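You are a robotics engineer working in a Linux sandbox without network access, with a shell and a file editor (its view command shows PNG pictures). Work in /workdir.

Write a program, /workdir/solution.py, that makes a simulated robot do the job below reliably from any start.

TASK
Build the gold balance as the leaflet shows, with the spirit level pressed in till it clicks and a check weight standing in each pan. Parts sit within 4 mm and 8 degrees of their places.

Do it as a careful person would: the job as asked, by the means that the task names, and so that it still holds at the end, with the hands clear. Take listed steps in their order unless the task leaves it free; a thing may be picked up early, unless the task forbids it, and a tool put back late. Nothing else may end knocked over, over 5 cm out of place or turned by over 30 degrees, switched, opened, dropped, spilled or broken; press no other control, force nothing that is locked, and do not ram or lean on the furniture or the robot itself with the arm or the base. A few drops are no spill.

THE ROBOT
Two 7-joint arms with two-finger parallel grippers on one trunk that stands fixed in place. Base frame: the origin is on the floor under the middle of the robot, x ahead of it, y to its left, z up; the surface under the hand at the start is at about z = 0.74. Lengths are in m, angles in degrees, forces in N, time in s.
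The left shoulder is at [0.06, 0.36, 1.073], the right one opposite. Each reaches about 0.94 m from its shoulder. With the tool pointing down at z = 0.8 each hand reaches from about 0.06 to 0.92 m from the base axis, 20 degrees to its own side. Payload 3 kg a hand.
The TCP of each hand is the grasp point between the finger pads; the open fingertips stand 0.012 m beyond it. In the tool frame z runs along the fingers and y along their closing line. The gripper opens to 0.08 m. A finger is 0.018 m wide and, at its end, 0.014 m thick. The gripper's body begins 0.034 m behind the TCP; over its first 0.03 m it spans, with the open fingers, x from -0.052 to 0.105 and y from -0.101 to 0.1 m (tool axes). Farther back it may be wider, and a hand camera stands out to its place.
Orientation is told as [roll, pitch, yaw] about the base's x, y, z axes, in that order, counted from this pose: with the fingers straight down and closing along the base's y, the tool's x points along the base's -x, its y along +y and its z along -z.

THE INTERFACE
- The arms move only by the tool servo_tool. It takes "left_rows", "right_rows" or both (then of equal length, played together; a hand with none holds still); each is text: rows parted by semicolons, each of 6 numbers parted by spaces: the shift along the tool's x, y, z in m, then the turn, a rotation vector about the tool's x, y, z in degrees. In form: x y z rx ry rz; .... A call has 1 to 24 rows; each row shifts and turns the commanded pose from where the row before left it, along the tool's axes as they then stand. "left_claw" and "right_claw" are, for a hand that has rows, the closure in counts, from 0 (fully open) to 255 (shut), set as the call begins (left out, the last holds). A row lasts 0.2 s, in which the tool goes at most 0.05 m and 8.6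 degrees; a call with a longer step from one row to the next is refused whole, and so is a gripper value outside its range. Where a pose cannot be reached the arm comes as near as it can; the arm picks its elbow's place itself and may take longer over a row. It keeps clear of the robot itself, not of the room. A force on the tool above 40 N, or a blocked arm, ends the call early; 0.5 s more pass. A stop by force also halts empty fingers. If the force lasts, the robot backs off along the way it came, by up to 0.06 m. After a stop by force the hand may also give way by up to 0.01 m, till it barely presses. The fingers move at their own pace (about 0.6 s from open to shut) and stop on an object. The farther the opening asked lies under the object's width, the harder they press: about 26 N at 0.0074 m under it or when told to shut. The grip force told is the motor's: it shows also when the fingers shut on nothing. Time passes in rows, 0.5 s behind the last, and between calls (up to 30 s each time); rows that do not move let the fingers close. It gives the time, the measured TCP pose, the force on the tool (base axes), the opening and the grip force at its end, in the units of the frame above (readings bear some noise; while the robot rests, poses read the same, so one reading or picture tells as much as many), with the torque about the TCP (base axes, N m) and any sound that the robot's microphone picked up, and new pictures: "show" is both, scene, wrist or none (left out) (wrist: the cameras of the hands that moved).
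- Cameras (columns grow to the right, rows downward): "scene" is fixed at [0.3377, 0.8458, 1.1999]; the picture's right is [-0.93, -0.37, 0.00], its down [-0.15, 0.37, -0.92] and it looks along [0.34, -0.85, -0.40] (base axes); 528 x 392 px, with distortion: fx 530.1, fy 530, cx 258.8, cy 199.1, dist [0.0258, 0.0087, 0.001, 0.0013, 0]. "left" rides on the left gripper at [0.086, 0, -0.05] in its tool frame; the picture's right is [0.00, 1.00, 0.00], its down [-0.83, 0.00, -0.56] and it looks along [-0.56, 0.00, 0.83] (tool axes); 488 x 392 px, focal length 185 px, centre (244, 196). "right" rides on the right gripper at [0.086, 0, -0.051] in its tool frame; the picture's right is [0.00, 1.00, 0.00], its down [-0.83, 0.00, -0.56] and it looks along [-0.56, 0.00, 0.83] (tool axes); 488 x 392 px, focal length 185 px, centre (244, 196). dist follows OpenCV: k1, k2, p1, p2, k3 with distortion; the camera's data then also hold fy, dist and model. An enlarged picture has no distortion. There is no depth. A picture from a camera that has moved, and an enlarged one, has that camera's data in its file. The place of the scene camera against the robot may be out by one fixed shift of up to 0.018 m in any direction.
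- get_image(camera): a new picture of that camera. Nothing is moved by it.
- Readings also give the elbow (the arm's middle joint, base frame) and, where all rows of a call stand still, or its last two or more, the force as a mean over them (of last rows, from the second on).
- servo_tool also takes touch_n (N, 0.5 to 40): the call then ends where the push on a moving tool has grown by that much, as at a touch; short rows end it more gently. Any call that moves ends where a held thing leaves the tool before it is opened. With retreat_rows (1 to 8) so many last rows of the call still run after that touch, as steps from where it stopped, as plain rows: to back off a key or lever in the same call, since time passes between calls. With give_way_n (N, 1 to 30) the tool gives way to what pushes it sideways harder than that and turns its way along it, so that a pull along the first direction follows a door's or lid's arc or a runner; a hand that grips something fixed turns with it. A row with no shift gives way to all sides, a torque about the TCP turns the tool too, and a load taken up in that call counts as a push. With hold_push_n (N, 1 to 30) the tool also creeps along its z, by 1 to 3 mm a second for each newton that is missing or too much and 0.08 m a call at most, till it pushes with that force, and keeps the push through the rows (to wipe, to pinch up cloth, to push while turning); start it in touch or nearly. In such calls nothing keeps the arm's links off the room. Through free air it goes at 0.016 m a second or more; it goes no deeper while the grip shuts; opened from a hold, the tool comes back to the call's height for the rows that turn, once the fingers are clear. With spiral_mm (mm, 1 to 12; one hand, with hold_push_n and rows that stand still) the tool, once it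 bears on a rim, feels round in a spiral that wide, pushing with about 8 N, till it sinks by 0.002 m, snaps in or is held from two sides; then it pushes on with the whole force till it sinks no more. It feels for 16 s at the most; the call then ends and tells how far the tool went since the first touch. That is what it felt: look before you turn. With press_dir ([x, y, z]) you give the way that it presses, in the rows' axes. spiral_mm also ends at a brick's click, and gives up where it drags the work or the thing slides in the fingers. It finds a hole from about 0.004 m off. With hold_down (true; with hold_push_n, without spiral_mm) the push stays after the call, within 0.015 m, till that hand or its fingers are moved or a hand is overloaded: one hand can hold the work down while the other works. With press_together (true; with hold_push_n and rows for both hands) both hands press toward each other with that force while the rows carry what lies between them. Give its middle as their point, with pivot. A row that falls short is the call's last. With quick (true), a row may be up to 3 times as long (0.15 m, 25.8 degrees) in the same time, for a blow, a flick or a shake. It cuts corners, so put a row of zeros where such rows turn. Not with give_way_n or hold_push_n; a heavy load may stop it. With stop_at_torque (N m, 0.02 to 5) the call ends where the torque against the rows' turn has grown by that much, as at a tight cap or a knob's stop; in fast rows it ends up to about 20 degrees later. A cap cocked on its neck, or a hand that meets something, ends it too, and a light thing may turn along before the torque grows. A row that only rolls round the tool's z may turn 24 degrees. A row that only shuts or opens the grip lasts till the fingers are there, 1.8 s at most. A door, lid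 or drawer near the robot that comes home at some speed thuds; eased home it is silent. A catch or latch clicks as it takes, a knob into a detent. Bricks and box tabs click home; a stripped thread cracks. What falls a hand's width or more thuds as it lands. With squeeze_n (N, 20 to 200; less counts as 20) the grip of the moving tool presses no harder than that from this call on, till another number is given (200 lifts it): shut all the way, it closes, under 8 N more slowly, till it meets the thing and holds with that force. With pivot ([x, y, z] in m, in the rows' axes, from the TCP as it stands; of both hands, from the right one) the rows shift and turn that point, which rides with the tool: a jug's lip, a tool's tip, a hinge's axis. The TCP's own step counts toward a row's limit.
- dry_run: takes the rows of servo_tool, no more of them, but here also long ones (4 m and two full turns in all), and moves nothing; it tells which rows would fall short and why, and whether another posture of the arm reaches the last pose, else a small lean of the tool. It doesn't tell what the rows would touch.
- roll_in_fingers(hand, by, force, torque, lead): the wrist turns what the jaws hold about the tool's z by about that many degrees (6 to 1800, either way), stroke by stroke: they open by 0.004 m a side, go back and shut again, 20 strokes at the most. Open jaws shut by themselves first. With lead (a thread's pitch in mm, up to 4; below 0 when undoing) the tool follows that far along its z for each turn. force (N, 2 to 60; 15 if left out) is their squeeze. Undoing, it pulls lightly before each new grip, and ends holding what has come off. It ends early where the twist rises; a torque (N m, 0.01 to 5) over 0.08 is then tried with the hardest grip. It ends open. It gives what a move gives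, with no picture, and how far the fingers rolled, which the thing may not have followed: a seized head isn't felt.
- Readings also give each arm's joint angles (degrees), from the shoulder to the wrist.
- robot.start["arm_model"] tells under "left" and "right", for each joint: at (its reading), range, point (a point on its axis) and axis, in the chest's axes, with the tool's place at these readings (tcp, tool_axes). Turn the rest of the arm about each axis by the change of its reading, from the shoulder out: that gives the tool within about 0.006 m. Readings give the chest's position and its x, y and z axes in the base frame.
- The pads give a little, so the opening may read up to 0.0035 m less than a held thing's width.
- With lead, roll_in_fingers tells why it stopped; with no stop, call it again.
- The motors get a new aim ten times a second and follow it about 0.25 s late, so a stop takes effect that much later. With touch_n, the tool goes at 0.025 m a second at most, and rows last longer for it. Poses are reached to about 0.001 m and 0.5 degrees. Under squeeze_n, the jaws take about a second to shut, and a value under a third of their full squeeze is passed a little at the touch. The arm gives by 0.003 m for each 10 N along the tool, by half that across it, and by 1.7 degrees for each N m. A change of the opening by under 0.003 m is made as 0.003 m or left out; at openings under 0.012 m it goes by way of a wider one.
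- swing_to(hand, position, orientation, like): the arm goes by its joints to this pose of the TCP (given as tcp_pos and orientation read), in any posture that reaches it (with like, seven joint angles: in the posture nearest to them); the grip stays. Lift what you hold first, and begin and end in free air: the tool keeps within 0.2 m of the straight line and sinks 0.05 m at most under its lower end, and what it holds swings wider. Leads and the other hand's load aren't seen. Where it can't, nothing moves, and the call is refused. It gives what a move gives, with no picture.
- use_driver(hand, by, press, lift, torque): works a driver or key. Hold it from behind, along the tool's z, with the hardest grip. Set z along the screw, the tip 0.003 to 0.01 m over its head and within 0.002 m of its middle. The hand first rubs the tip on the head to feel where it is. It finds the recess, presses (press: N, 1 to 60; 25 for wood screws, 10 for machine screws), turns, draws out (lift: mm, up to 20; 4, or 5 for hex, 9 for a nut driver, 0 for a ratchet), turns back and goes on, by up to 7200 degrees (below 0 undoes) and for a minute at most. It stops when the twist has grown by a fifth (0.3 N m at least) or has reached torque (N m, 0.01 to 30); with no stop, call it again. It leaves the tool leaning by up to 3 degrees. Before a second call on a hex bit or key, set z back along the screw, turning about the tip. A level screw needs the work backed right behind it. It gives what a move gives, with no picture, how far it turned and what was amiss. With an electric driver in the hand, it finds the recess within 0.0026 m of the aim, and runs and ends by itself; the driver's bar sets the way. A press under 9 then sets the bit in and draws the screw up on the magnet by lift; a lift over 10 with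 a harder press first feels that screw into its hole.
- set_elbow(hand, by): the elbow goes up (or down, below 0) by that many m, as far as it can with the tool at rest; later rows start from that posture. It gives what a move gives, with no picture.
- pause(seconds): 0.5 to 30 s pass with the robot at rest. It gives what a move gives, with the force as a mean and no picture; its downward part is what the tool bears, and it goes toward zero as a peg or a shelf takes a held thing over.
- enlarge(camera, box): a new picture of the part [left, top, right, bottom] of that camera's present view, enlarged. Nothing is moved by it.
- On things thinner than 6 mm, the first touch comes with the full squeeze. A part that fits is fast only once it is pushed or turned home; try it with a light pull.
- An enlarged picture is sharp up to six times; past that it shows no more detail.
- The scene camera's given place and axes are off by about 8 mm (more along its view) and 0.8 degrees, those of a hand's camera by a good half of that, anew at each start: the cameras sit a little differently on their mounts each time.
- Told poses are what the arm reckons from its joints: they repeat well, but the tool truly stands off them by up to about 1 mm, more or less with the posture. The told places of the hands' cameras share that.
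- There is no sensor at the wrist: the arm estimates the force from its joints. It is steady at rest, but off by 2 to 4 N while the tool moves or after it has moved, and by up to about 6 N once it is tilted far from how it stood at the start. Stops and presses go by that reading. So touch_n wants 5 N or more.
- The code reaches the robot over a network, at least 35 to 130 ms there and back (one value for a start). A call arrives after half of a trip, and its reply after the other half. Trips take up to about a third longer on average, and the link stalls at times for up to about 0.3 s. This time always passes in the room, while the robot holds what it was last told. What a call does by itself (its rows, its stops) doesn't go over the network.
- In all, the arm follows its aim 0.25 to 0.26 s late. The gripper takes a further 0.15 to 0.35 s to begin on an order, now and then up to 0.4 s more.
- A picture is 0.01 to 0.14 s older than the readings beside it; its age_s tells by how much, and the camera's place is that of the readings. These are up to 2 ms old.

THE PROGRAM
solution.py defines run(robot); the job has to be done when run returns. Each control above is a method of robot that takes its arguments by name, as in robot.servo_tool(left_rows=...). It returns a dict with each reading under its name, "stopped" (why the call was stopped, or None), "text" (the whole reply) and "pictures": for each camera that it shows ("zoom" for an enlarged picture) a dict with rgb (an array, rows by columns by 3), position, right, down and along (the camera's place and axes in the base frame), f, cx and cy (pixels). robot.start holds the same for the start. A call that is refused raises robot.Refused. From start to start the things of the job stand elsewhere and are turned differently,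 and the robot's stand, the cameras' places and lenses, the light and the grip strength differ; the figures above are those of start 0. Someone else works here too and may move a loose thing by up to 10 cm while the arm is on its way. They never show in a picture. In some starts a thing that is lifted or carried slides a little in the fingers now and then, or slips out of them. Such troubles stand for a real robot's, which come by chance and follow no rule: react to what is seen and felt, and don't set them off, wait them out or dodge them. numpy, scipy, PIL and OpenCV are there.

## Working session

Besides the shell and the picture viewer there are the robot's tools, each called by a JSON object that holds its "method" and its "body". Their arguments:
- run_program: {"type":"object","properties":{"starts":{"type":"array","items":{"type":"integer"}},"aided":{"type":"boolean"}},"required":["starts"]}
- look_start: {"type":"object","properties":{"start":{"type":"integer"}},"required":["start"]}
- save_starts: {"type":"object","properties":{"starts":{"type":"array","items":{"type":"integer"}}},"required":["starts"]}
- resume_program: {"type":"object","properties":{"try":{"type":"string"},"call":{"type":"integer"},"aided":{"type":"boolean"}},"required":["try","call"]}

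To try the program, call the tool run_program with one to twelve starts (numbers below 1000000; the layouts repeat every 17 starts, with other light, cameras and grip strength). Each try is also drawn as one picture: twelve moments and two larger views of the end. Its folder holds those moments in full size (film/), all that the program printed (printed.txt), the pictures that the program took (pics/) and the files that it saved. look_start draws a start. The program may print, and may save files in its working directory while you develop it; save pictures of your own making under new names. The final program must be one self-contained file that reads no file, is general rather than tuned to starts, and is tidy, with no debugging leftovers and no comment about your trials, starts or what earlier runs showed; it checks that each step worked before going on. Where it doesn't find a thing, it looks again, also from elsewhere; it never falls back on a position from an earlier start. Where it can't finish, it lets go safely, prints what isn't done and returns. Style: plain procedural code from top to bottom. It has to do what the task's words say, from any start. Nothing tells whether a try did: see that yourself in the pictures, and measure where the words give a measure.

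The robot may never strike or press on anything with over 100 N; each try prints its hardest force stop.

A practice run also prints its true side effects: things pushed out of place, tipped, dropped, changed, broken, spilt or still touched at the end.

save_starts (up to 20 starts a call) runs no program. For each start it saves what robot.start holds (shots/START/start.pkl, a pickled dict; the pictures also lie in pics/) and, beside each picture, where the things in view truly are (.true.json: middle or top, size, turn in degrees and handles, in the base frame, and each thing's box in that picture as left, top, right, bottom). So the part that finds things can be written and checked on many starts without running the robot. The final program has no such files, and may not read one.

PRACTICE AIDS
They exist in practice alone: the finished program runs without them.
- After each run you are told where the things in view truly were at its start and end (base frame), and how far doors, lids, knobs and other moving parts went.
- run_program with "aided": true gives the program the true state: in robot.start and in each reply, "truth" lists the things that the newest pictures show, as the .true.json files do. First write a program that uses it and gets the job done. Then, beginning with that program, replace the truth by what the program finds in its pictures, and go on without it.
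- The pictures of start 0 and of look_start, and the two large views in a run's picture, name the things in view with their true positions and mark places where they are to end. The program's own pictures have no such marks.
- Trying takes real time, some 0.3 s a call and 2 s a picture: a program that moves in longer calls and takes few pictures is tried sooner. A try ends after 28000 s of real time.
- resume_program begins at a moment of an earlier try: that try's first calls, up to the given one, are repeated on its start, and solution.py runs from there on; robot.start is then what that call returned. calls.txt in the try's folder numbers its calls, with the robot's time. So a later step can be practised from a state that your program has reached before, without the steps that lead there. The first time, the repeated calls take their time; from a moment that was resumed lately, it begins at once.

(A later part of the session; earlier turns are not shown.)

```bash
cd /workdir; cat src/60_plan.py
```

```text
# ---------------------------------------------------------------- planning how to move a part

def spins_of(kind):
    """The turns about its axis that leave a part as it was."""
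    step = 22.5 if SHAPES[kind]['round'] else 180 if kind == 'beam' else 360
    return np.array([turn('z', angle) for angle in np.arange(0, 360, step)])


def tidied(kind, where):
    """The same pose of a part, told with a collar's upper end up and a round part's x pointing downward."""
    if kind == 'collar' and where[2, 2] < 0:
        where = end_for_end(kind, where)
    return where @ turn('z', np.degrees(np.arctan2(-where[2, 1], -where[2, 0])) * SHAPES[kind]['round'])


def opening_for(width):
    return max(width + 10 * MM, 15 * MM)


def fouling(kind, grips, width):
    """How far the shut fingers would reach into the part where it is wider than at the grip."""
    depths = []
    for some in np.array_split(inv(grips).astype(np.float32), len(grips) // 300 + 1):
        x, y, z = np.moveaxis(apply_each(some, SHAPES[kind]['fine_skin']), 2, 0)
        in_way = (abs(x) < 10 * MM) & (abs(y) > width / 2 + 1 * MM) & (z > -25 * MM)
        depths.append(np.where(in_way, 12.9 * MM - z, 0).max(1))
    return np.maximum(np.concatenate(depths), 0)


def grips_of(kind, where, closing, width, low, high):
    """Tool poses in the part's frame, with the pads on the area from low to high."""
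    sides = [turn('z', spin + 90 * (closing == 'x')) for spin in np.arange(0, 360, 22.5 if SHAPES[kind]['round'] else 180)]
    if closing == 'z':
        sides = [turn('x', 90), turn('x', -90)]
    turns = np.array([side @ turn('y', angle) @ DOWN for side in sides for angle in np.arange(0, 360, 5)])
    turns = turns[(where @ turns)[:, 2, 2] < -0.57]
    inset = np.minimum(7 * MM, (high - low) / 2)
    grips = [pose(point) @ one @ pose((0, 0, -3 * MM)) for point in grid(low + inset, high - inset, 10 * MM) for one in turns]
    return np.array(grips).reshape(-1, 4, 4)


def purchase(grips, low, high):
    """How long a stretch of the area from low to high lies between the pads, and how far in from their tips."""
    x, _, z = np.moveaxis(apply_each(inv(grips), grid(low, high, 1 * MM)), 2, 0)
    inside = (abs(x) < 8.5 * MM) & (z > -5 * MM) & (z < 11.7 * MM)
    spans = [np.where(inside, along, -1).max(1) - np.where(inside, along, 1).min(1) for along in (x, z)]
    return np.hypot(*spans) * inside.any(1), 12.3 * MM - np.where(inside, z, 1).min(1)


def drawn_back(grips, wheres, by):
    """The grips, moved between the pads so that the tool comes up by that much."""
    upward = (wheres @ grips)[:, 2, :3] * [1, 0, 1]
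    steps = upward * (np.maximum(by, 0) / (upward ** 2).sum(1))[:, None]
    moved = grips.copy()
    moved[:, :3, 3] += np.einsum('nij,nj->ni', grips[:, :3, :3], steps)
    return moved


def obstacle_maps(obstacles):
    """Height maps, widened by the room that the fingers and the hand need, and would like."""
    heights = height_map(obstacles)
    return {room: widened(heights, room) for room in (0, 2, 6, 18)}


def lift_needed(tools, width, maps, own):
    """How far tools must rise for the hand to clear the maps and own, the part's map, with the fingers shut or open."""
    fingers = sunk_by(tools, np.r_[finger_skin(width), finger_skin(opening_for(width))], maps[2])
    body = sunk_by(tools, SHAPES['hand']['skin'], np.maximum(maps[6], own))
    return np.maximum(fingers + 1.5 * MM, body + 3 * MM)


def crowding(tools, width, maps):
    """What it costs to come near other things."""
    return (ramp(sunk_by(tools, finger_skin(opening_for(width)), maps[6]), -1 * MM, 5 * MM)
            + ramp(sunk_by(tools, SHAPES['hand']['skin'], maps[18]), -12 * MM, 10 * MM))


def pickups(kind, where, maps):
    """The ways to pick a part up, in sets by hand and grip. A far part may be tipped a little by the shutting jaws."""
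    sets, middle = [], SHAPES[kind]['middle']
    own = widened(height_map([(kind, where)]), 6)
    for hand, (number, (closing, *sizes)), tip in itertools.product(HANDS, enumerate(GRIPS[kind]), (0, 9)):
        width, low, high = (np.array(size) * MM for size in sizes)
        outward = (where[:3, 3] - SHOULDER[hand]) * [1, 1, 0]
        if tip and (norm(outward) < 0.76 or closing != 'z'):
            continue
        taken = where @ pose(middle) @ turn(np.cross(outward, UP) @ where[:3, :3], tip) @ pose(-middle)
        grips = grips_of(kind, taken, closing, width, low, high)
        grips = grips[np.isfinite(strain(hand, taken @ grips))] if len(grips) else grips
        if not len(grips):
            continue
        grips[:, :3, 3] -= grips[:, :3, 2] * fouling(kind, grips, width)[:, None]
        grips = drawn_back(grips, taken, lift_needed(taken @ grips, width, maps, own))
        costs = strain(hand, taken @ grips) + crowding(taken @ grips, width, maps)
        costs += tip / 3 + 2 * number * (kind not in ('beam', 'pillar'))
        for missed in MISSED:
            costs += 2 * (abs((taken @ grips - missed) * [1, 1, 1, 20]).max((1, 2)) < 0.3)
        usable = (purchase(grips, low, high)[0] > 3.5 * MM) & np.isfinite(costs)
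        if usable.any():
            sets.append(dict(hand=hand, width=width, area=(low, high), taken=taken, own=own, grips=grips[usable],
                             costs=costs[usable]))
    return sets


def plans_for(kind, sets, goal, depth, maps):
    """Ways to take a part to the goal in one of the grips, cheapest first. Into a deep hole it may slide the last bit."""
    plans, goals = [], goal @ spins_of(kind)
    own = widened(height_map([(kind, goal)]), 6)
    for way in sets:
        hand, width = way['hand'], way['width']
        grips, ends = np.repeat(way['grips'], len(goals), 0), np.tile(goals, (len(way['grips']), 1, 1))
        costs = np.repeat(way['costs'], len(goals)) + 1.5 * strain(hand, ends @ grips)
        best = np.argsort(costs)[:min(3000, np.isfinite(costs).sum())]
        if not len(best):
            continue
        grips, ends, costs = grips[best], ends[best], costs[best]
        lifts = lift_needed(ends @ grips, width, maps, own)
        shorts = np.clip(lifts - 3 * MM, 0, 6 * MM) * (depth > 25 * MM)
        grips = drawn_back(grips, ends, lifts - shorts)
        held, inset = purchase(grips, *way['area'])
        best = np.flatnonzero(held > 3.5 * MM)[:600]
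        if not len(best):
            continue
        grips, ends, costs, shorts, held, inset = (array[best] for array in (grips, ends, costs, shorts, held, inset))
        clear = lift_needed(way['taken'] @ grips, width, maps, way['own']) < 0.5 * MM
        clear &= fouling(kind, grips, width) < 0.3 * MM
        costs += crowding(raised(ends @ grips, shorts), width, maps) + shorts / (6 * MM)
        costs += 3 * ramp(held, 12 * MM, 3 * MM) ** 2 + 3 * ramp(inset, 5 * MM, 0) ** 2
        costs += norm(grips[:, :3, 3] - SHAPES[kind]['middle'], axis=1) / 0.04
        plans += [dict(hand=hand, width=width, pick=way['taken'] @ grips[i], grip=grips[i], goal=ends[i], depth=depth,
                       short=shorts[i], cost=costs[i]) for i in np.flatnonzero(clear)]
    return sorted(plans, key=lambda plan: plan['cost'])


def first_in_reach(robot, plans):
    """The cheapest plan that the arm can follow; one like a plan that it can't isn't tried."""
    refused = []
    for plan in plans:
        pick, place = plan['pick'], plan['goal'] @ plan['grip']
        if any(hand == plan['hand'] and abs(ends - [pick, place]).max() < 0.3 for hand, ends in refused):
            continue
        if in_reach(robot, plan['hand'], [raised(pick, 0.12), pick, raised(pick, 0.12), raised(place, 0.08), place]):
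            return plan
        refused.append((plan['hand'], np.array([pick, place])))
        if len(refused) == 12:
            break
    return None


def free_spots(heights, near, radius, shun):
    """Bare, level spots on the board and the marble with that much room, nearest to a point first."""
    board = FIXTURES['board']
    spots = apply(board, grid((-0.175, -0.33, 0), (0.035, 0.33, 0), 15 * MM))
    cells, room = cells_of(spots), int(radius / MM)
    spots[:, 2] = height_map(FIXTURES.items())[cells]
    free = np.maximum(widened(heights, room)[cells] - spots[:, 2], spots[:, 2] + widened(-heights, room)[cells]) < 0.5 * MM
    free &= np.minimum(abs(spots[:, 2] - board[2, 3]), abs(spots[:, 2] - board[2, 3] - BOARD_TOP * MM)) < 2 * MM
    holes = [(seat_pose(name)[:3, 3], radius + 10 * MM) for name in SEATS if SEATS[name][1] == 'base']
    for place, distance in holes + shun:
        free &= norm((spots - place)[:, :2], axis=1) > distance
    chosen = []
    for spot in sorted(spots[free], key=lambda spot: norm(spot - near)):
        if all(norm(spot - other) > 50 * MM for other in chosen):
            chosen.append(spot)
    return chosen


def stopovers(part, seat, heights, shun):
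    """Poses in which a part can be left to be gripped anew, each with its depth: upright ones and lying ones."""
    kind, board, size = part['kind'], FIXTURES['board'], SHAPES[part['kind']]['size']
    near = np.array([min(board[0, 3] - 0.14, 0.6), (seat[1, 3] + part['pose'][1, 3]) / 4, seat[2, 3]])
    upright, lying = [], []
    if kind not in ('carrier', 'pointer', 'plate'):
        spots = free_spots(heights, near, norm(size[:2]) / 2 + 5 * MM, shun)
        spots = spots[:4] + [spot for spot in spots[4:] if spot[2] > board[2, 3] - 5 * MM][:3]
        upright = [(pose(spot, board[:3, :3]), 0) for spot in spots]
    for place in in_holders(kind):
        depth = HOLDERS[kind][1] * MM
        empty = heights[cells_of(place[:3, 3])] < place[2, 3] + depth + 3 * MM
        if empty and all(norm((place[:3, 3] - spot)[:2]) > distance for spot, distance in shun):
            upright.append((place, depth))
    rests = [rest for rest in RESTS[kind] if abs(rest[2, 2]) < 0.5][:3 if kind == 'pillar' else 1]
    spots = [spot for spot in free_spots(heights, near, max(size) / 2 + 10 * MM, shun) if spot[2] < board[2, 3] - 5 * MM]
    for spot, rest, heading in itertools.product(spots[:4], rests, (90, -90, 135, -135, 180, 45, -45)):
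        yaw = heading - np.degrees(np.arctan2(rest[1, 2], rest[0, 2]))
        lying.append((set_down(kind, poses_at(kind, spot[None], rest, [yaw]), heights)[0], 0))
    return upright, lying


def way_aside(robot, part, name, sets, maps, shun):
    """A plan that takes the part to a stopover, if may be to one from which it can get to its seat; or None."""
    kind, seat, depth = part['kind'], seat_pose(name), SEATS[name][3] * MM
    upright, lying = stopovers(part, seat, maps[0], shun)
    onward = [stop for stop in upright if plans_for(kind, pickups(kind, stop[0], maps), seat, depth, maps)]
    last_resort = []
    for stop in onward + lying:
        plans = plans_for(kind, sets, *stop, maps)
        further = pickups(kind, stop[0], maps) if plans else []
        goals = [(seat, depth)] + onward * int(stop[0][2, 2] < 0.9)
        if any(first_in_reach(robot, plans_for(kind, further, *goal, maps)) for goal in goals if further):
            if plan := first_in_reach(robot, plans):
                return plan
        last_resort += plans[:1]
    return first_in_reach(robot, sorted(last_resort, key=lambda plan: plan['cost']))


def next_move(robot, part, name, direct=True, shun=()):
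    """A plan that takes the part to its seat or else to a stopover, away from the (place, distance) to shun; or None."""
    kind, parent, _, depth = SEATS[name]
    maps = obstacle_maps(things(part))
    sets = pickups(kind, part['pose'], maps)
    if not sets:
        return None
    plan = direct and first_in_reach(robot, plans_for(kind, sets, seat_pose(name), depth * MM, maps))
    if plan:
        return plan | dict(part=part, onto=parent)
    plan = way_aside(robot, part, name, sets, maps, [(part['pose'][:3, 3], 25 * MM), *shun])
    return plan and plan | dict(part=part, onto=None)


def seat_of(kind):
    """The name of the first empty seat for a kind of part."""
    return next(name for name in SEATS if SEATS[name][0] == kind and name not in SEATED)


def room_making_move(robot, part, name):
    """A plan that takes away a loose part which keeps the hand from this one or from its seat; or None."""
    places = np.array([part['pose'][:3, 3], seat_pose(name)[:3, 3]])
    others = [(norm((places - other['pose'][:3, 3])[:, :2], axis=1).min() - SHAPES[other['kind']]['size'].max(), index)
              for index, other in enumerate(LOOSE) if other is not part]
    for distance, index in sorted(others):
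        if distance < 0.08:
            shun = [(place, 0.125) for place in places]
            if plan := next_move(robot, LOOSE[index], seat_of(LOOSE[index]['kind']), False, shun):
                return plan
    return None


def gets_hemmed_in(part):
    """Whether the parts that are set in before this one would make it much harder to pick up."""
    kind, names = part['kind'], list(SEATS)
    before = [(SEATS[name][0], seat_pose(name)) for name in names[:names.index(seat_of(kind))]]
    now, later = (min((way['costs'].min() for way in pickups(kind, part['pose'], obstacle_maps(obstacles))), default=np.inf)
                  for obstacles in (FIXTURES.items(), list(FIXTURES.items()) + before))
    return later > max(now + 1.5, 3)
```

```bash
cd /workdir; cat src/70_work.py
```

```text
# ---------------------------------------------------------------- finding the job

def calibrate(robot, hand, wide_views):
    """Finds how the hand's camera sits, from views of the marble. Gives where that hand sees the base, or None."""
    base = FIXTURES['base']
    point = apply(base, np.array([-10, 45 * SIDE[hand], 0]) * MM)
    over_parts = np.full(MAP_SIZE, table_height() + 0.1, np.float32)
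    views = [view for view in wide_views if view['hand'] == hand and in_picture(view, project(view, point))]
    for extra in (0, 12):
        for twist, lean, roll in [(-70, 12, 0), (-75, 0, 0), (0, 0, -16), (0, 22, 0), (0, 0, 16), (85, 0, 0), (0, 0, 0)]:
            tool, cost = viewpoint(hand, point, twist + extra, over_parts, lean, roll)
            if np.isfinite(cost) and travel(robot, hand, tool, settle=4):
                views.insert(0, view_of(robot, hand, point, 75 * MM))
        height, misfit = solve_mount(views, base)
        guess = raised(base, height - base[2, 3])
        seen, quality = fit('base', guess, views, slack=(8, 8, 0.05, 0.01, 0.01, 2), reaches=(8, 4, 2, 1, 0.6))
        dev_note('calib', hand, height, misfit, quality, MOUNT_FIX[hand], seen, len(views))  #dev
        if misfit < 0.4 * MM and quality > 0.25:
            return seen
    return None


def follow_board(views):
    """If the views show that the board has been moved, notes it for all that is on it. Gives the move."""
    old, board = FIXTURES['board'], find_board(views)
    if board is None or norm((board - old)[:2, 3]) + 0.3 * abs(board - old)[0, 1] < 12 * MM:
        return np.eye(4)
    guess = raised(board, old[2, 3] - board[2, 3])
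    shift = fit('base', guess, views, slack=(8, 8, 0.05, 0.01, 0.01, 2), reaches=(8, 4, 2, 1))[0] @ inv(FIXTURES['base'])
    FIXTURES.update(base=shift @ FIXTURES['base'], board=shift @ old)
    for part in LOOSE + list(SEATED.values()):
        if (abs(apply(inv(old), part['pose'][:3, 3]) - SHAPES['board']['middle']) < SHAPES['board']['size'] / 2)[:2].all():
            part['pose'] = shift @ part['pose']
    dev_note('BOARD MOVED', shift)  #dev
    return shift


def find_job(robot):
    """Finds the board and the base, and calibrates both cameras there. Gives wide views of the table, or None."""
    for hand in HANDS:
        AIM[hand] = tool_pose(hand)
        LENS[hand] = make_view(hand, robot.start['pictures'][hand])
        LENS[hand]['mount'] = inv(AIM[hand]) @ LENS[hand]['told']
    for number in range(3):
        views = survey(robot, number)
        board = find_board(views)
        if board is not None:
            break
    else:
        return None
    FIXTURES.update(base=board, board=board)
    left, right = (calibrate(robot, hand, views) for hand in HANDS)
    if left is None or right is None:
        return None
    FIXTURES['base'] = left @ nudge(six_of(inv(left) @ right) / 2)
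    for hand, seen in zip(HANDS, (left, right)):
        ARM_FIX[hand] = FIXTURES['base'][:3, 3] - seen[:3, 3]
        AIM[hand] = shifted(AIM[hand], ARM_FIX[hand])
    FIXTURES['board'] = fit('board', FIXTURES['base'], views, slack=(1, 1, 0.01, 0.01, 0.01, 0.3))[0]
    return views


def middle_of(part):
    return apply(part['pose'], SHAPES[part['kind']]['middle'])


def forget(part):
    LOOSE[:] = [other for other in LOOSE if other is not part]


def locate(robot, part):
    """Looks at a loose part closely and notes what and where it is, or forgets it if it isn't there."""
    guess = part['kind'], part['pose']
    views = look_at(robot, *guess, (-60, 0, 60), part.get('hand'))
    kind, where, merit = *guess, 0
    if views and 'hand' in part:
        kind, where, merit = best_fit([guess], views, close_maps(views, middle_of(part)), things(part))
    if views and merit < 0.52:
        kind, where, merit = identify(next(group for group in LOOK_ALIKES if kind in group), guess, views, things(part))
    dev_located(guess, kind, where, merit, views)  #dev
    part.update(kind=kind, pose=tidied(kind, where))
    twins = [other for other in LOOSE if other is not part and norm(middle_of(other) - middle_of(part)) < 6 * MM]
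    for gone in [part] if merit < 0.42 else twins:
        forget(gone)
    return merit >= 0.42


def missing_kinds():
    wanted = collections.Counter(SEATS[name][0] for name in SEATS if name not in SEATED)
    return list((wanted - collections.Counter(part['kind'] for part in LOOSE)).elements())


def take_stock(robot, views=None):
    """Searches the table, from other places each time, till all loose parts are known; in these views first."""
    ruled_out = []
    for attempt in range(6):
        if attempt == 3:
            doubted = [kind for group in LOOK_ALIKES for kind in group if set(group) & set(missing_kinds())]
            LOOSE[:] = [part for part in LOOSE if part['kind'] not in doubted]
            ruled_out = ruled_out[1:]
        if not missing_kinds():
            return
        if attempt or views is None:
            views = survey(robot, attempt + 1)
            follow_board(views)
        maps = [search_maps(view) for view in views]
        FIXTURES['leaflet'] = find_leaflet(maps)[0]
        for kind, where in things():
            if kind not in ('base', 'board'):
                explain_away(maps, kind, where)
        found = find_parts(missing_kinds(), maps, height_map(FIXTURES.items()), WORK_AREA, ruled_out)
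        dev_found(found)  #dev
        parts = [dict(kind=kind, pose=where) for kind, where, _ in found]
        LOOSE.extend(parts)
        for part in sorted(parts, key=lambda part: middle_of(part)[1]):
            place = middle_of(part)
            if not locate(robot, part):
                ruled_out.append(place)


# ---------------------------------------------------------------- handling a part

def holds(hand, width):
    return max(width - 5 * MM, -1 * MM) < READINGS[hand + '_grip_width'] < width + 2 * MM


def let_go(robot, hand, width, rise):
    move(robot, {hand: []}, settle=2, opening=opening_for(width))
    move(robot, {hand: [raised(AIM[hand], rise)]})


def pick_up(robot, plan):
    """Takes the part in the planned grip. Gives its pose in the tool's frame, or None if it wasn't got."""
    hand, part, width, tool = plan['hand'], plan['part'], plan['width'], plan['pick']
    kind, planned = part['kind'], part['pose']
    rise = sunk_by(tool[None], finger_skin(width), widened(height_map([(kind, planned)]), 10))[0] + 20 * MM
    if not travel(robot, hand, raised(tool, rise), opening=opening_for(width)):
        MISSED.append(tool)
        return None
    view = view_of(robot, hand, middle_of(part), max(40 * MM, 0.5 * max(SHAPES[kind]['size']) + 15 * MM))
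    where, quality = fit(kind, planned, [view], things(part), (0.7, 0.7, 0.2, 0.5, 0.5, 0.5), reaches=(1.5, 1, 0.6))
    dev_note('pregrasp@%d' % view['n'], kind, quality, (where - planned)[:3, 3] / MM)  #dev
    if quality < (0.3 if part.get('checked') else 0.45):
        part['checked'] = True
        return None
    part['pose'], tool = where, where @ inv(planned) @ tool
    move(robot, {hand: [tool]}, settle=2, touch_n=8)
    if tool_pose(hand)[2, 3] < tool[2, 3] + 2.5 * MM:
        move(robot, {hand: []}, settle=2, opening=0)
        miss = six_of(inv(tool_pose(hand)) @ tool)
        dev_note('grasped', READINGS[hand + '_grip_width'] / MM, width / MM, miss[:3] / MM)  #dev
        if holds(hand, width):
            return nudge(miss * [1, 0, 1, 0, 1, 0]) @ inv(plan['grip'])
    MISSED.append(tool)
    let_go(robot, hand, width, rise)
    return None


def seen_in_hand(kind, view, tool, hold):
    """The held part's pose in the tool's frame as the view shows it, and how well it shows."""
    where, quality = fit(kind, tool @ hold, [view], (), (0.7, 0.3, 0.5, 0.5, 1.5, 0.5), tool, (1.5, 1, 0.6))
    slid, better = fit(kind, tool @ hold, [view], (), (4, 0.3, 6, 0.5, 12, 0.5), tool, (6, 4, 2.5, 1.5, 1, 0.6))
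    dev_hand(kind, tool, hold, where, quality, slid, better)  #dev
    return (inv(tool) @ slid, better) if better > quality + 0.13 else (inv(tool) @ where, quality)


def seen_shift(part, parent, view, held):
    """How far the view shows the thing that the part goes on from where it was thought to be; None if not at all."""
    kind, where = ('base', FIXTURES['base']) if parent == 'base' else (SEATED[parent]['kind'], SEATED[parent]['pose'])
    cover = [(other, place) for other, place in things(part) if place is not where] + [(part['kind'], held)]
    slack = (1, 1, 0.05, 0.05, 0.05, 0.2) if kind != 'beam' else (0.7, 0.7, 0.1, 2, 0.1, 0.5)
    seen, quality = fit(kind, where, [view], cover, slack, reaches=(2, 1.2, 0.7))
    dev_note('parent', kind, quality, (seen - where)[:3, 3] / MM)  #dev
    return seen @ inv(where) if quality > 0.35 else None


def lower_into(robot, hand, tool, depth, short):
    """Lowers the held part till it sits, feeling for the hole if it bears on the rim. Gives whether it went in."""
    above, limit = raised(tool, depth + 3 * MM), tool[2, 3] + short + min(4 * MM, 0.6 * depth)
    move(robot, {hand: [above]}, settle=2, touch_n=8)
    lag = np.clip((AIM[hand] - tool_pose(hand))[:3, 3], -1 * MM, 1 * MM) * [1, 1, 0]
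    way = [shifted(raised(tool, height), lag) for height in (depth + 1.5 * MM, short or -4 * MM)]
    move(robot, {hand: way}, settle=1, touch_n=6)
    dev_note('lowered', (tool_pose(hand) - tool)[:3, 3] / MM, READINGS[hand + '_ft_force'])  #dev
    if depth and tool_pose(hand)[2, 3] > limit:
        move(robot, {hand: []}, settle=2, hold_push_n=9, spiral_mm=4, press_dir=(-AIM[hand][2, :3]).tolist())
        dev_note('SPIRAL', (tool_pose(hand) - tool)[:3, 3] / MM, READINGS[hand + '_ft_force'])  #dev
    return not depth or tool_pose(hand)[2, 3] < limit


def put_down(robot, plan, hold):
    """Carries the held part to the plan's goal and lets go of it there. Gives whether it got there in the hand."""
    hand, part, goal, depth = plan['hand'], plan['part'], plan['goal'], plan['depth']
    kind = part['kind']
    for attempt in range(4):
        travel(robot, hand, raised(goal @ inv(hold), depth + 14 * MM), part, hold)
        if not holds(hand, plan['width']):
            dev_note('DROPPED', READINGS[hand + '_grip_width'] / MM)  #dev
            return False
        tool = tool_pose(hand)
        middle = apply(tool @ hold, SHAPES[kind]['middle'])
        view = view_of(robot, hand, middle - 15 * MM * UP, max(45 * MM, 0.5 * max(SHAPES[kind]['size']) + 25 * MM))
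        hold, quality = seen_in_hand(kind, view, tool, hold)
        shift = seen_shift(part, plan['onto'], view, tool @ hold) if plan['onto'] else np.eye(4)
        if shift is None and not attempt:
            goal = follow_board(survey(robot, 1, hand)) @ goal
            continue
        seen = goal if shift is None else pose(apply(shift, goal[:3, 3]), goal[:3, :3])
        if lower_into(robot, hand, seen @ inv(hold), depth, plan['short']):
            break
    part.update(pose=raised(tool_pose(hand) @ hold, -plan['short']), hand=hand, checked=False)
    let_go(robot, hand, plan['width'], 20 * MM)
    return True


def carry_out(robot, plan):
    """Moves a part as planned, then looks where it is."""
    dev_plan(plan['part'], plan)  #dev
    hold = pick_up(robot, plan)
    if hold is None or put_down(robot, plan, hold):
        locate(robot, plan['part'])
    else:
        forget(plan['part'])


def press_home(robot, part):
    """Presses the level down with the shut fingertips till it clicks. Gives whether it did."""
    top = apply(part['pose'], SHAPES['level']['size'] * UP)
    hand, heights = max(HANDS, key=lambda hand: SIDE[hand] * top[1]), widened(height_map(things(part)), 12)
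    twists = np.arange(-90, 91, 15)
    tools = stances(hand, np.tile(top + 12.3 * MM * UP, (len(twists), 1)), np.zeros((len(twists), 3)), twists)
    tool = tools[np.argmin(strain(hand, tools) + 20 * ramp(sunk_by(tools, SHAPES['hand']['skin'], heights), -0.015, 0.01))]
    travel(robot, hand, raised(tool, 10 * MM), settle=4, opening=0)
    for force in (20, 27):
        move(robot, {hand: [raised(tool, -25 * MM)]}, touch_n=force)
        clicked = 'snap' in READINGS['text'] or 'click' in READINGS['text']
        move(robot, {hand: [raised(tool, 4 * MM)]})
        if clicked:
            break
    move(robot, {hand: [raised(tool, 30 * MM)]})
    return clicked


# ---------------------------------------------------------------- the steps

def sits(part, name):
    """Whether a part is in its place."""
    seat, shape = seat_pose(name), SHAPES[part['kind']]
    turned = min(np.degrees(norm(rotation_vector(inv(seat) @ part['pose'] @ spin))) for spin in spins_of(part['kind']))
    if shape['round']:
        turned = degrees_between(part['pose'][:3, 2], UP)
    gap = middle_of(part) - apply(seat, shape['middle'])
    if norm(gap) < 0.03: dev_note('off seat', name, gap / MM, turned)  #dev
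    return norm(gap[:2]) < 3.2 * MM and abs(gap[2]) < 2.8 * MM and turned < 6.5


def settled(part, name):
    """Notes a part as seated, with its axes the way of its seat's."""
    part['pose'] = max(part['pose'] @ spins_of(part['kind']), key=lambda where: where[:3, 1] @ seat_pose(name)[:3, 1])
    forget(part)
    SEATED[name] = part


def set_in(robot, name):
    """Does one step: finds its part, brings it to its seat and sees that it sits. Gives whether it does."""
    kind = SEATS[name][0]
    clicked, tries, stuck = kind != 'level', 0, 0
    for _ in range(16):
        take_stock(robot)
        parts = [part for part in LOOSE if part['kind'] == kind]
        parts.sort(key=lambda part: norm(middle_of(part) - seat_pose(name)[:3, 3]))
        if not parts or stuck == 3:
            break
        if sits(parts[0], name):
            if clicked:
                settled(parts[0], name)
                return True
            clicked = press_home(robot, parts[0])
            locate(robot, parts[0])
            continue
        plans = (next_move(robot, part, name, direct=tries != 3) for part in parts)
        plan = next(filter(None, plans), None) or room_making_move(robot, parts[0], name)
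        tries = (tries + 1) % 4 if tries == 3 or plan and plan['onto'] else tries
        if plan:
            carry_out(robot, plan)
        else:
            dev_plan(parts[0], None)  #dev
            stuck += 1
            locate(robot, parts[0])
    return False


def gather_early(robot):
    """Fetches those parts to the front that the growing balance would hem in."""
    for part in list(LOOSE):
        for _ in range(3):
            if not any(other is part for other in LOOSE) or not gets_hemmed_in(part):
                break
            name = seat_of(part['kind'])
            plan = next_move(robot, part, name, False, [(FIXTURES['base'][:3, 3], 0.13)])
            if plan := plan or room_making_move(robot, part, name):
                carry_out(robot, plan)


def run(robot):
    READINGS.update(robot.start)
    views = find_job(robot)
    if views:
        take_stock(robot, views)
        gather_early(robot)
        for name in SEATS:
            dev_note('STEP', name, READINGS['t'])  #dev
            if not set_in(robot, name):
                break
    park(robot)
    undone = [name for name in SEATS if name not in SEATED]
    print('Not set in: ' + ', '.join(undone) + '.' if undone else 'The balance is built.')
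```

```bash
cd /workdir; cat src/50_move.py; cat dev/hooks.py; cat dev/build.py dev/ed.py
```

```text
# ---------------------------------------------------------------- where a hand can be

def things(but=None):
    """All that stands on the table, as (kind, pose), but for one part."""
    parts = [part for part in LOOSE + list(SEATED.values()) if part is not but]
    return list(FIXTURES.items()) + [(part['kind'], part['pose']) for part in parts]


def seat_pose(name):
    """Where a step's part belongs, going by where the part under it is or will be."""
    parent, place = SEATS[name][1:3]
    under = FIXTURES['base'] if parent == 'base' else SEATED[parent]['pose'] if parent in SEATED else seat_pose(parent)
    return pose(apply(under, np.array(place) * MM), FIXTURES['base'][:3, :3])


def skyline(load=None):
    """The heights to keep above on the way: any part that is still loose might stand anywhere."""
    kinds = [SEATS[name][0] for name in SEATS if name not in SEATED]
    tallest = max((SHAPES[kind]['size'][2] for kind in kinds), default=0)
    return np.maximum(widened(height_map(things(load)), 14), table_height() + tallest + 7 * MM)


def tool_pose(hand):
    angles = Rotation.from_euler('xyz', READINGS[hand + '_orientation'], degrees=True)
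    return pose(READINGS[hand + '_tcp_pos'] + ARM_FIX[hand], angles.as_matrix()) @ DOWN


def bearing(hand, positions):
    """The direction in which positions lie from the shoulder, in degrees."""
    ahead, left, _ = np.moveaxis(positions - SHOULDER[hand], -1, 0)
    return np.degrees(np.arctan2(left, ahead))


def attitudes(hand, tools):
    """How tools lean from straight down (rotation vectors) and are twisted from the arm's bearing, in degrees."""
    pointing = tools[:, :3, 2]
    leans = unit(np.cross(-UP, pointing)) * np.degrees(np.arccos(np.clip(-pointing[:, 2:], -1, 1)))
    closing = Rotation.from_rotvec(-leans, degrees=True).apply(tools[:, :3, 1])
    twists = np.degrees(np.arctan2(-closing[:, 0], closing[:, 1])) - bearing(hand, tools[:, :3, 3])
    return leans, (twists + 135) % 360 - 135


def stances(hand, positions, leans, twists):
    """Tool poses from their positions and attitudes."""
    yaws = Rotation.from_rotvec(np.outer(twists + bearing(hand, positions), UP), degrees=True)
    tools = np.tile(np.eye(4), (len(positions), 1, 1))
    tools[:, :3, :3] = (Rotation.from_rotvec(leans, degrees=True) * yaws).as_matrix() @ DOWN[:3, :3]
    tools[:, :3, 3] = positions
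    return tools


def wrist_states(hand, tools):
    """For an arm with its elbow up: its reach to spare, and how far its wrist is bent down and twisted, in degrees."""
    pointing = tools[:, :3, 2]
    forearm = flange = tools[:, :3, 3] - FLANGE_LENGTH * pointing - SHOULDER[hand]
    for _ in range(3):
        radial = unit(forearm - (forearm * pointing).sum(1, keepdims=True) * pointing)
        wrist = flange - WRIST_OFFSET * radial
        reach, ahead = norm(wrist, axis=1, keepdims=True), unit(wrist * [1, 1, 0])
        sag = np.arccos(np.clip((reach ** 2 + FOREARM ** 2 - UPPER_ARM ** 2) / (2 * FOREARM * reach), -1, 1))
        slope = np.arcsin(wrist[:, 2:] / reach) - sag - FOREARM_KINK
        forearm = ahead * np.cos(slope) + UP * np.sin(slope)
    along = (flange * pointing).sum(1)
    spare = UPPER_ARM + FOREARM - np.hypot(along, norm(flange - along[:, None] * pointing, axis=1) - WRIST_OFFSET)
    bend = np.degrees(np.arctan2(-pointing[:, 2], (pointing * ahead).sum(1)) + slope[:, 0])
    x, y, _ = np.einsum('ni,nij->jn', radial, tools[:, :3, :3])
    return spare, bend, np.degrees(np.arctan2(-y, -x))


def strain(hand, tools):
    """What it costs the arm to take the poses: infinite beyond its reach or its wrist's range, or near the wall."""
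    leans, twists = attitudes(hand, tools)
    spare, bend, wrist_twists = wrist_states(hand, tools)
    off_middle = abs(twists + (wrist_twists - twists + 180) % 360 - 180 - 45)
    aside = abs(tools[:, 1, 3] - FLANGE_LENGTH * tools[:, 1, 2] - FIXTURES['base'][1, 3])
    cost = (norm(leans, axis=1) / 30) ** 2 + 0.3 * abs(twists) / 90 + 2 * ramp(spare, 0.05, 0.004) ** 2
    cost += 4 * ramp(off_middle, 120, 175) + 1.5 * ramp(bend, 20, 0)
    possible = (spare > 0.004) & (abs(twists - 45) < 155) & (norm(leans, axis=1) < 55) & (aside < 0.49)
    return np.where(possible, cost, np.inf)


def widened(heights, mm):
    return cv2.dilate(heights, cv2.getStructuringElement(cv2.MORPH_ELLIPSE, (2 * mm + 1, 2 * mm + 1)))


def finger_poses(opening):
    return [side @ pose((0, opening / 2, 0)) for side in (UPRIGHT, turn('z', 180))]


def finger_skin(opening):
    return np.vstack([apply(finger, SHAPES['finger']['skin']) for finger in finger_poses(opening)])


# ---------------------------------------------------------------- moving

def between(hand, start, end, step=0.04, degrees=7.5):
    """Poses on the straight way to the end, twisting the way that the wrist's range allows."""
    positions = np.array([start[:3, 3], end[:3, 3]])
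    leans, twists = attitudes(hand, np.array([start, end]))
    ends = np.c_[positions, leans, twists + bearing(hand, positions)]
    change = ends[1] - ends[0]
    count = int(max(norm(change[:3]) / step, (norm(change[3:6]) + abs(change[6])) / degrees)) + 1
    values = np.linspace(ends[0], ends[1], count + 1)[1:]
    return list(stances(hand, values[:, :3], values[:, 3:6], values[:, 6] - bearing(hand, values[:, :3])))


def rows_along(poses):
    steps = [inv(start) @ end for start, end in zip(poses, poses[1:])]
    rows = [[*step[:3, 3], *np.degrees(rotation_vector(step))] for step in steps]
    return ';'.join(' '.join(f'{value:.6f}' for value in row) for row in rows)


def raise_elbow(robot, hand):
    """Brings the elbow back up if it has swung out to the side."""
    if abs(READINGS[hand + '_joint angles'][2]) > 28:
        READINGS.update(robot.set_elbow(hand=hand, by=0.3))


def move(robot, routes, settle=0, opening=None, **options):
    """Takes each hand along its route, a list of poses, then rests for some rows. Gives why it stopped, or None."""
    paths = {hand: [AIM[hand]] for hand in routes}
    for hand, route in routes.items():
        for goal in route:
            paths[hand] += between(hand, paths[hand][-1], goal)
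        if opening is not None:
            options[hand + '_claw'] = int(np.clip(round(255 * (1 - opening / 0.08)), 0, 255))
    length = max(map(len, paths.values())) + settle
    for first in range(0, length - 1, 24):
        rows = {hand + '_rows': rows_along((path + path[-1:] * length)[:length][first:first + 25])
                for hand, path in paths.items()}
        READINGS.update(robot.servo_tool(**rows, **options))
        dev_call(rows, options)  #dev
        if READINGS['stopped']:
            break
    for hand, path in paths.items():
        miss = six_of(inv(path[-1]) @ tool_pose(hand))
        astray = READINGS['stopped'] or 'hold_push_n' in options or norm(miss[:3]) > 4 * MM or norm(miss[3:]) > 0.03
        AIM[hand] = path[-1] @ nudge(miss * (1 if astray else 0.25 if settle else 0))
    return READINGS['stopped']


def route_to(hand, goal, load=None, hold=None):
    """A way up, across and down, no higher than the hand and its load need to clear all that stands on the table."""
    points = np.r_[SHAPES['hand']['skin'], finger_skin(READINGS[hand + '_grip_width'])]
    if load is not None:
        points = np.r_[points, apply(hold, SHAPES[load['kind']]['skin'])]
    tools = np.array([AIM[hand]] + between(hand, AIM[hand], goal, 0.01, 4))
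    height = (tools[:, 2, 3] + sunk_by(tools, points, skyline(load))).max() + 16 * MM
    return [raised(tool, max(0, height - tool[2, 3])) for tool in (AIM[hand], goal)] + [goal]


def park(robot, hand):
    """Takes a hand up and to its own side, unless it is there."""
    goal = pose((0.53, SHOULDER[hand][1], table_height() + 0.36)) @ DOWN
    if abs(AIM[hand] - goal).max() > 0.03:
        raise_elbow(robot, hand)
        move(robot, {hand: [raised(AIM[hand], max(0, table_height() + 0.27 - AIM[hand][2, 3])), goal]})


def make_way_for(robot, hand):
    park(robot, HANDS[1 - HANDS.index(hand)])
    raise_elbow(robot, hand)


def in_reach(robot, hand, route):
    """Whether the arm can go from where it is through these poses."""
    make_way_for(robot, hand)
    path = [AIM[hand]]
    for goal in route:
        path += between(hand, path[-1], goal, 0.3, 60)
    try:
        return 'fall short' not in robot.dry_run(**{hand + '_rows': rows_along(path[:25])})['text']
    except robot.Refused:
        return False


def travel(robot, hand, goal, load=None, hold=None, settle=3, opening=None):
    """Takes a hand to a pose, with the other hand out of the way. Gives whether it got there."""
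    make_way_for(robot, hand)
    stopped = move(robot, {hand: route_to(hand, goal, load, hold)}, settle, opening)
    miss = six_of(inv(goal) @ tool_pose(hand))
    return not stopped and norm(miss[:3]) < 5 * MM and np.degrees(norm(miss[3:])) < 2.5


# ---------------------------------------------------------------- looking

def enlarged(robot, hand, centre, half):
    """A view of the part of the hand camera's picture about a pixel, half being half its width."""
    size = np.array(LENS[hand]['rgb'].shape[1::-1])
    half = np.clip(half, size[0] / 12 + 1, size[0] / 2) * size / size[0]
    centre = np.clip(centre, half, size - half)
    reply = robot.enlarge(camera=hand, box=[int(round(edge)) for edge in (*(centre - half), *(centre + half))])
    fingers = [('finger', tool_pose(hand) @ finger) for finger in finger_poses(READINGS[hand + '_grip_width'])]
    return dev_view(make_view(hand, reply['pictures']['zoom']) | {'own hand': fingers}, reply)  #dev
    return make_view(hand, reply['pictures']['zoom']) | {'own hand': fingers}


def view_of(robot, hand, point, span):
    """A view from where the hand is, that shows about that far to each side of a point."""
    camera = tool_pose(hand) @ LENS[hand]['mount'] @ MOUNT_FIX[hand]
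    half = LENS[hand]['f'] * span / apply(inv(camera), point)[2]
    return enlarged(robot, hand, project(LENS[hand], point, camera), half)


def viewpoint(hand, point, twist, heights, lean=0, roll=0):
    """A free pose with about that attitude from which the hand looks at a point, and its cost."""
    choices = np.array(list(itertools.product((0, 8, 16, 24, 32), (-40, -20, 0, 20, 40))))
    ahead = unit((point - SHOULDER[hand]) * [1, 1, 0])
    leans = (lean + choices[:, :1]) * np.cross(ahead, UP) + roll * ahead
    tools = stances(hand, np.tile(point, (len(choices), 1)), leans, twist + choices[:, 1]) @ pose((0, 0, -85 * MM))
    lifts = np.maximum(sunk_by(tools, np.r_[SHAPES['hand']['skin'], finger_skin(0.08)], heights) + 16 * MM, 0)
    tools = raised(tools, lifts)
    costs = strain(hand, tools) + lifts / 0.04 + (choices[:, 1] / 25) ** 2
    return tools[costs.argmin()], costs.min()


def look_at(robot, kind, where, twists, hand=None):
    """Close views of a part from several sides, by the hand that has the best view unless one is named."""
    point, heights = apply(where, SHAPES[kind]['middle']), skyline()
    stands = {hand: [viewpoint(hand, point, twist, heights) for twist in twists] for hand in HANDS}
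    hand = hand or min(HANDS, key=lambda hand: sum(min(cost, 99) for _, cost in stands[hand]) - SIDE[hand] * point[1])
    if attitudes(hand, AIM[hand][None])[1][0] > np.mean(twists):
        stands[hand].reverse()
    views = []
    for tool, cost in stands[hand]:
        if np.isfinite(cost):
            travel(robot, hand, tool, opening=0.08)
            views.append(view_of(robot, hand, point, max(48 * MM, 0.55 * max(SHAPES[kind]['size']) + 20 * MM)))
    return views


def survey(robot, number, opening=0.08):
    """Wide views of the whole table, by both hands at once; each number looks from other places."""
    for hand in HANDS:
        park(robot, hand)
    back, aside = 0.035 * abs(np.sin(2.4 * number)), 0.035 * np.sin(1.7 * number)
    middle = FIXTURES['board'][1, 3] if FIXTURES else 0
    views = []
    for row, (ahead, lean) in enumerate([(0.5, 0), (0.645, 0), (0.79, 10)]):
        for step in range(4)[::-1 if row % 2 else 1]:
            offsets = np.clip(np.array([0.405, -0.06]) - 0.115 * step + aside, -0.405, 0.405)
            tools = [pose((ahead - back, middle + y, table_height() + 0.26)) @ turn('y', -lean) @ DOWN for y in offsets]
            move(robot, {hand: [tool] for hand, tool in zip(HANDS, tools)}, 3, opening)
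            views += [enlarged(robot, hand, LENS[hand]['centre'] * [1, 0.6], 122) for hand in HANDS]
        for hand in HANDS:
            raise_elbow(robot, hand)
    return views




# ================= development only
import pickle, time, traceback
DEV = dict(views=[], truth={}, t0=time.time(), log=[], start=None)
NAMES={'balance pillar':'pillar','gold balance beam':'beam','index plate':'plate','red pointer':'pointer','guide post':'post','trim collar':'collar','pan carrier':'carrier','brass pan':'pan','check weight':'weight','spirit level':'level','balance base':'base'}
def _f(v):
    if isinstance(v,np.ndarray) and v.shape==(4,4): return '<%s %s>'%(_f(v[:3,3]*1000),_f(np.degrees(rotation_vector(v))))
    if isinstance(v,(np.ndarray,list,tuple)): return '['+' '.join(_f(x) for x in v)+']'
    if isinstance(v,(float,np.floating)): return ('%.4f' if abs(v)<0.1 and False else '%.2f' if abs(v)<3 else '%.1f')%v
    return str(v)
def dev_note(*a):
    DEV['log'].append(' '.join(_f(x) for x in a))
def dev_view(view, reply):
    v={k:x for k,x in view.items()}; v['rgb']=cv2.imencode('.jpg',view['rgb'],[cv2.IMWRITE_JPEG_QUALITY,97,cv2.IMWRITE_JPEG_SAMPLING_FACTOR,cv2.IMWRITE_JPEG_SAMPLING_FACTOR_444])[1]
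    v['truth']=reply.get('truth'); v['tool']=tool_pose(view['hand']); v['things']=things(); v['width']=READINGS[view['hand']+'_grip_width']
    DEV['last']=reply.get('truth') or []
    view['n']=len(DEV['views']); DEV['views'].append(v); return view
def _true(kind,where):
    c=apply(where,SHAPES[kind]['middle']); T=[t for t in DEV.get('last',[]) if NAMES.get(t['name'])==kind]
    if not T: return ''
    t=min(T,key=lambda t:norm(c-t['centre'])); return 'err%s tilt %.0f/%s'%(_f((c-t['centre'])*1000),degrees_between(where[:3,2],UP),t['tilt'])
def dev_call(rows,options):
    r=READINGS; extra=[l for l in r['text'].split('\n') if l.split(':')[0] not in KEYS and 'mean force' not in l and 'joints allow' not in l and 'stops so far' not in l]
    if r['stopped'] or extra:
        dev_note('  call',{k:v for k,v in options.items() if k!='press_dir'},'|',' / '.join(extra).replace('the force on the tool changed by as much as was asked','touch').split('; the commanded')[0].replace('stopped in row','row')[:260])
KEYS={'t','chest position','chest axes','stopped_'}|{h+'_'+k for h in HANDS for k in ['tcp_pos','orientation','ft_force','moment','grip_width','gripper_force','joint angles','elbow']}
def dev_found(found):
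    dev_note('found@%d'%len(DEV['views']),' '.join('%s%.0f(%.0f,%.0f,t%.0f)'%(k[:3],s*100,*apply(p,SHAPES[k]['middle'])[:2]*1000,degrees_between(p[:3,2],UP)) for k,p,s in found))
def dev_located(guess,kind,where,merit,views):
    DEV['views'][views[-1]['n']]['located']=(guess,kind,where,merit,[v['n'] for v in views])
    dev_note('located@%d'%views[0]['n'],views[0]['hand'],guess[0],kind,merit,apply(where,SHAPES[kind]['middle'])*1000,_true(kind,where))
def dev_hand(kind,tool,hold,where,quality,slid,better):
    DEV['views'][-1]['inhand']=(kind,tool,hold,where,slid)
    m=SHAPES[kind]['middle']
    def d(w): return _f(np.r_[(apply(inv(tool)@w,m)-apply(hold,m))*1000,np.degrees(rotation_vector(inv(tool)@w@inv(hold)))[1]])
    dev_note('inhand@%d'%(len(DEV['views'])-1),quality,d(where),'slid',better,d(slid),'prior',_true(kind,tool@hold),'fit',_true(kind,where))
def dev_plan(part,plan):
    if plan is None: return dev_note('NO PLAN',part['kind'],part['pose'])
    def a(t):
        l,w=attitudes(plan['hand'],t[None]); return 'lean%.0f tw%.0f'%(norm(l),w[0])
    dev_note('plan',plan['part']['kind'],plan['hand'],'final' if plan['onto'] else 'STOP '+_f((plan['goal'][:3,3]*1000).round().astype(int))+' t%.0f'%degrees_between(plan['goal'][:3,2],UP),plan['cost'],'w%.0f'%(plan['width']*1000),'grip',(plan['grip'][:3,3]*1000).round().astype(int),a(plan['pick']),'->',a(plan['goal']@plan['grip']),'short%.0f'%(plan['short']*1000) if plan['short'] else '')
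_run=run
def run(robot):
    try: _run(robot)
    except Exception: dev_note(traceback.format_exc()); print(traceback.format_exc()[-300:])
    dev_note('END',READINGS['t'],'real',time.time()-DEV['t0'],'cpu',time.process_time())
    open('log.txt','w').write('\n'.join(DEV['log']))
    pickle.dump(dict(views=DEV['views'],fix=MOUNT_FIX,arm=ARM_FIX,fixtures=FIXTURES,seated=SEATED,loose=LOOSE,lens={h:{k:v for k,v in LENS[h].items() if k!='rgb'} for h in LENS}),open('dev.pkl','wb'))
import glob,sys,re
src=''.join(open(f).read() for f in sorted(glob.glob('/workdir/src/*.py')))
if 'final' in sys.argv:
    src=''.join(l for l in src.splitlines(True) if not l.rstrip().endswith('#dev')).rstrip()+'\n'
else:
    src=src+open('/workdir/dev/hooks.py').read()
open('/workdir/solution.py','w').write(src); compile(src,'solution.py','exec'); print(len(src.splitlines()),'lines')
def edit(p,*pairs):
    p='/workdir/'+p; s=open(p).read()
    for a,b in pairs:
        if isinstance(a,tuple):
            i=s.index(a[0]); j=s.index(a[1],i+1) if a[1] else len(s); s=s[:i]+b+s[j:]
        else:
            assert a in s,(p,a); s=s.replace(a,b)
    open(p,'w').write(s)
```

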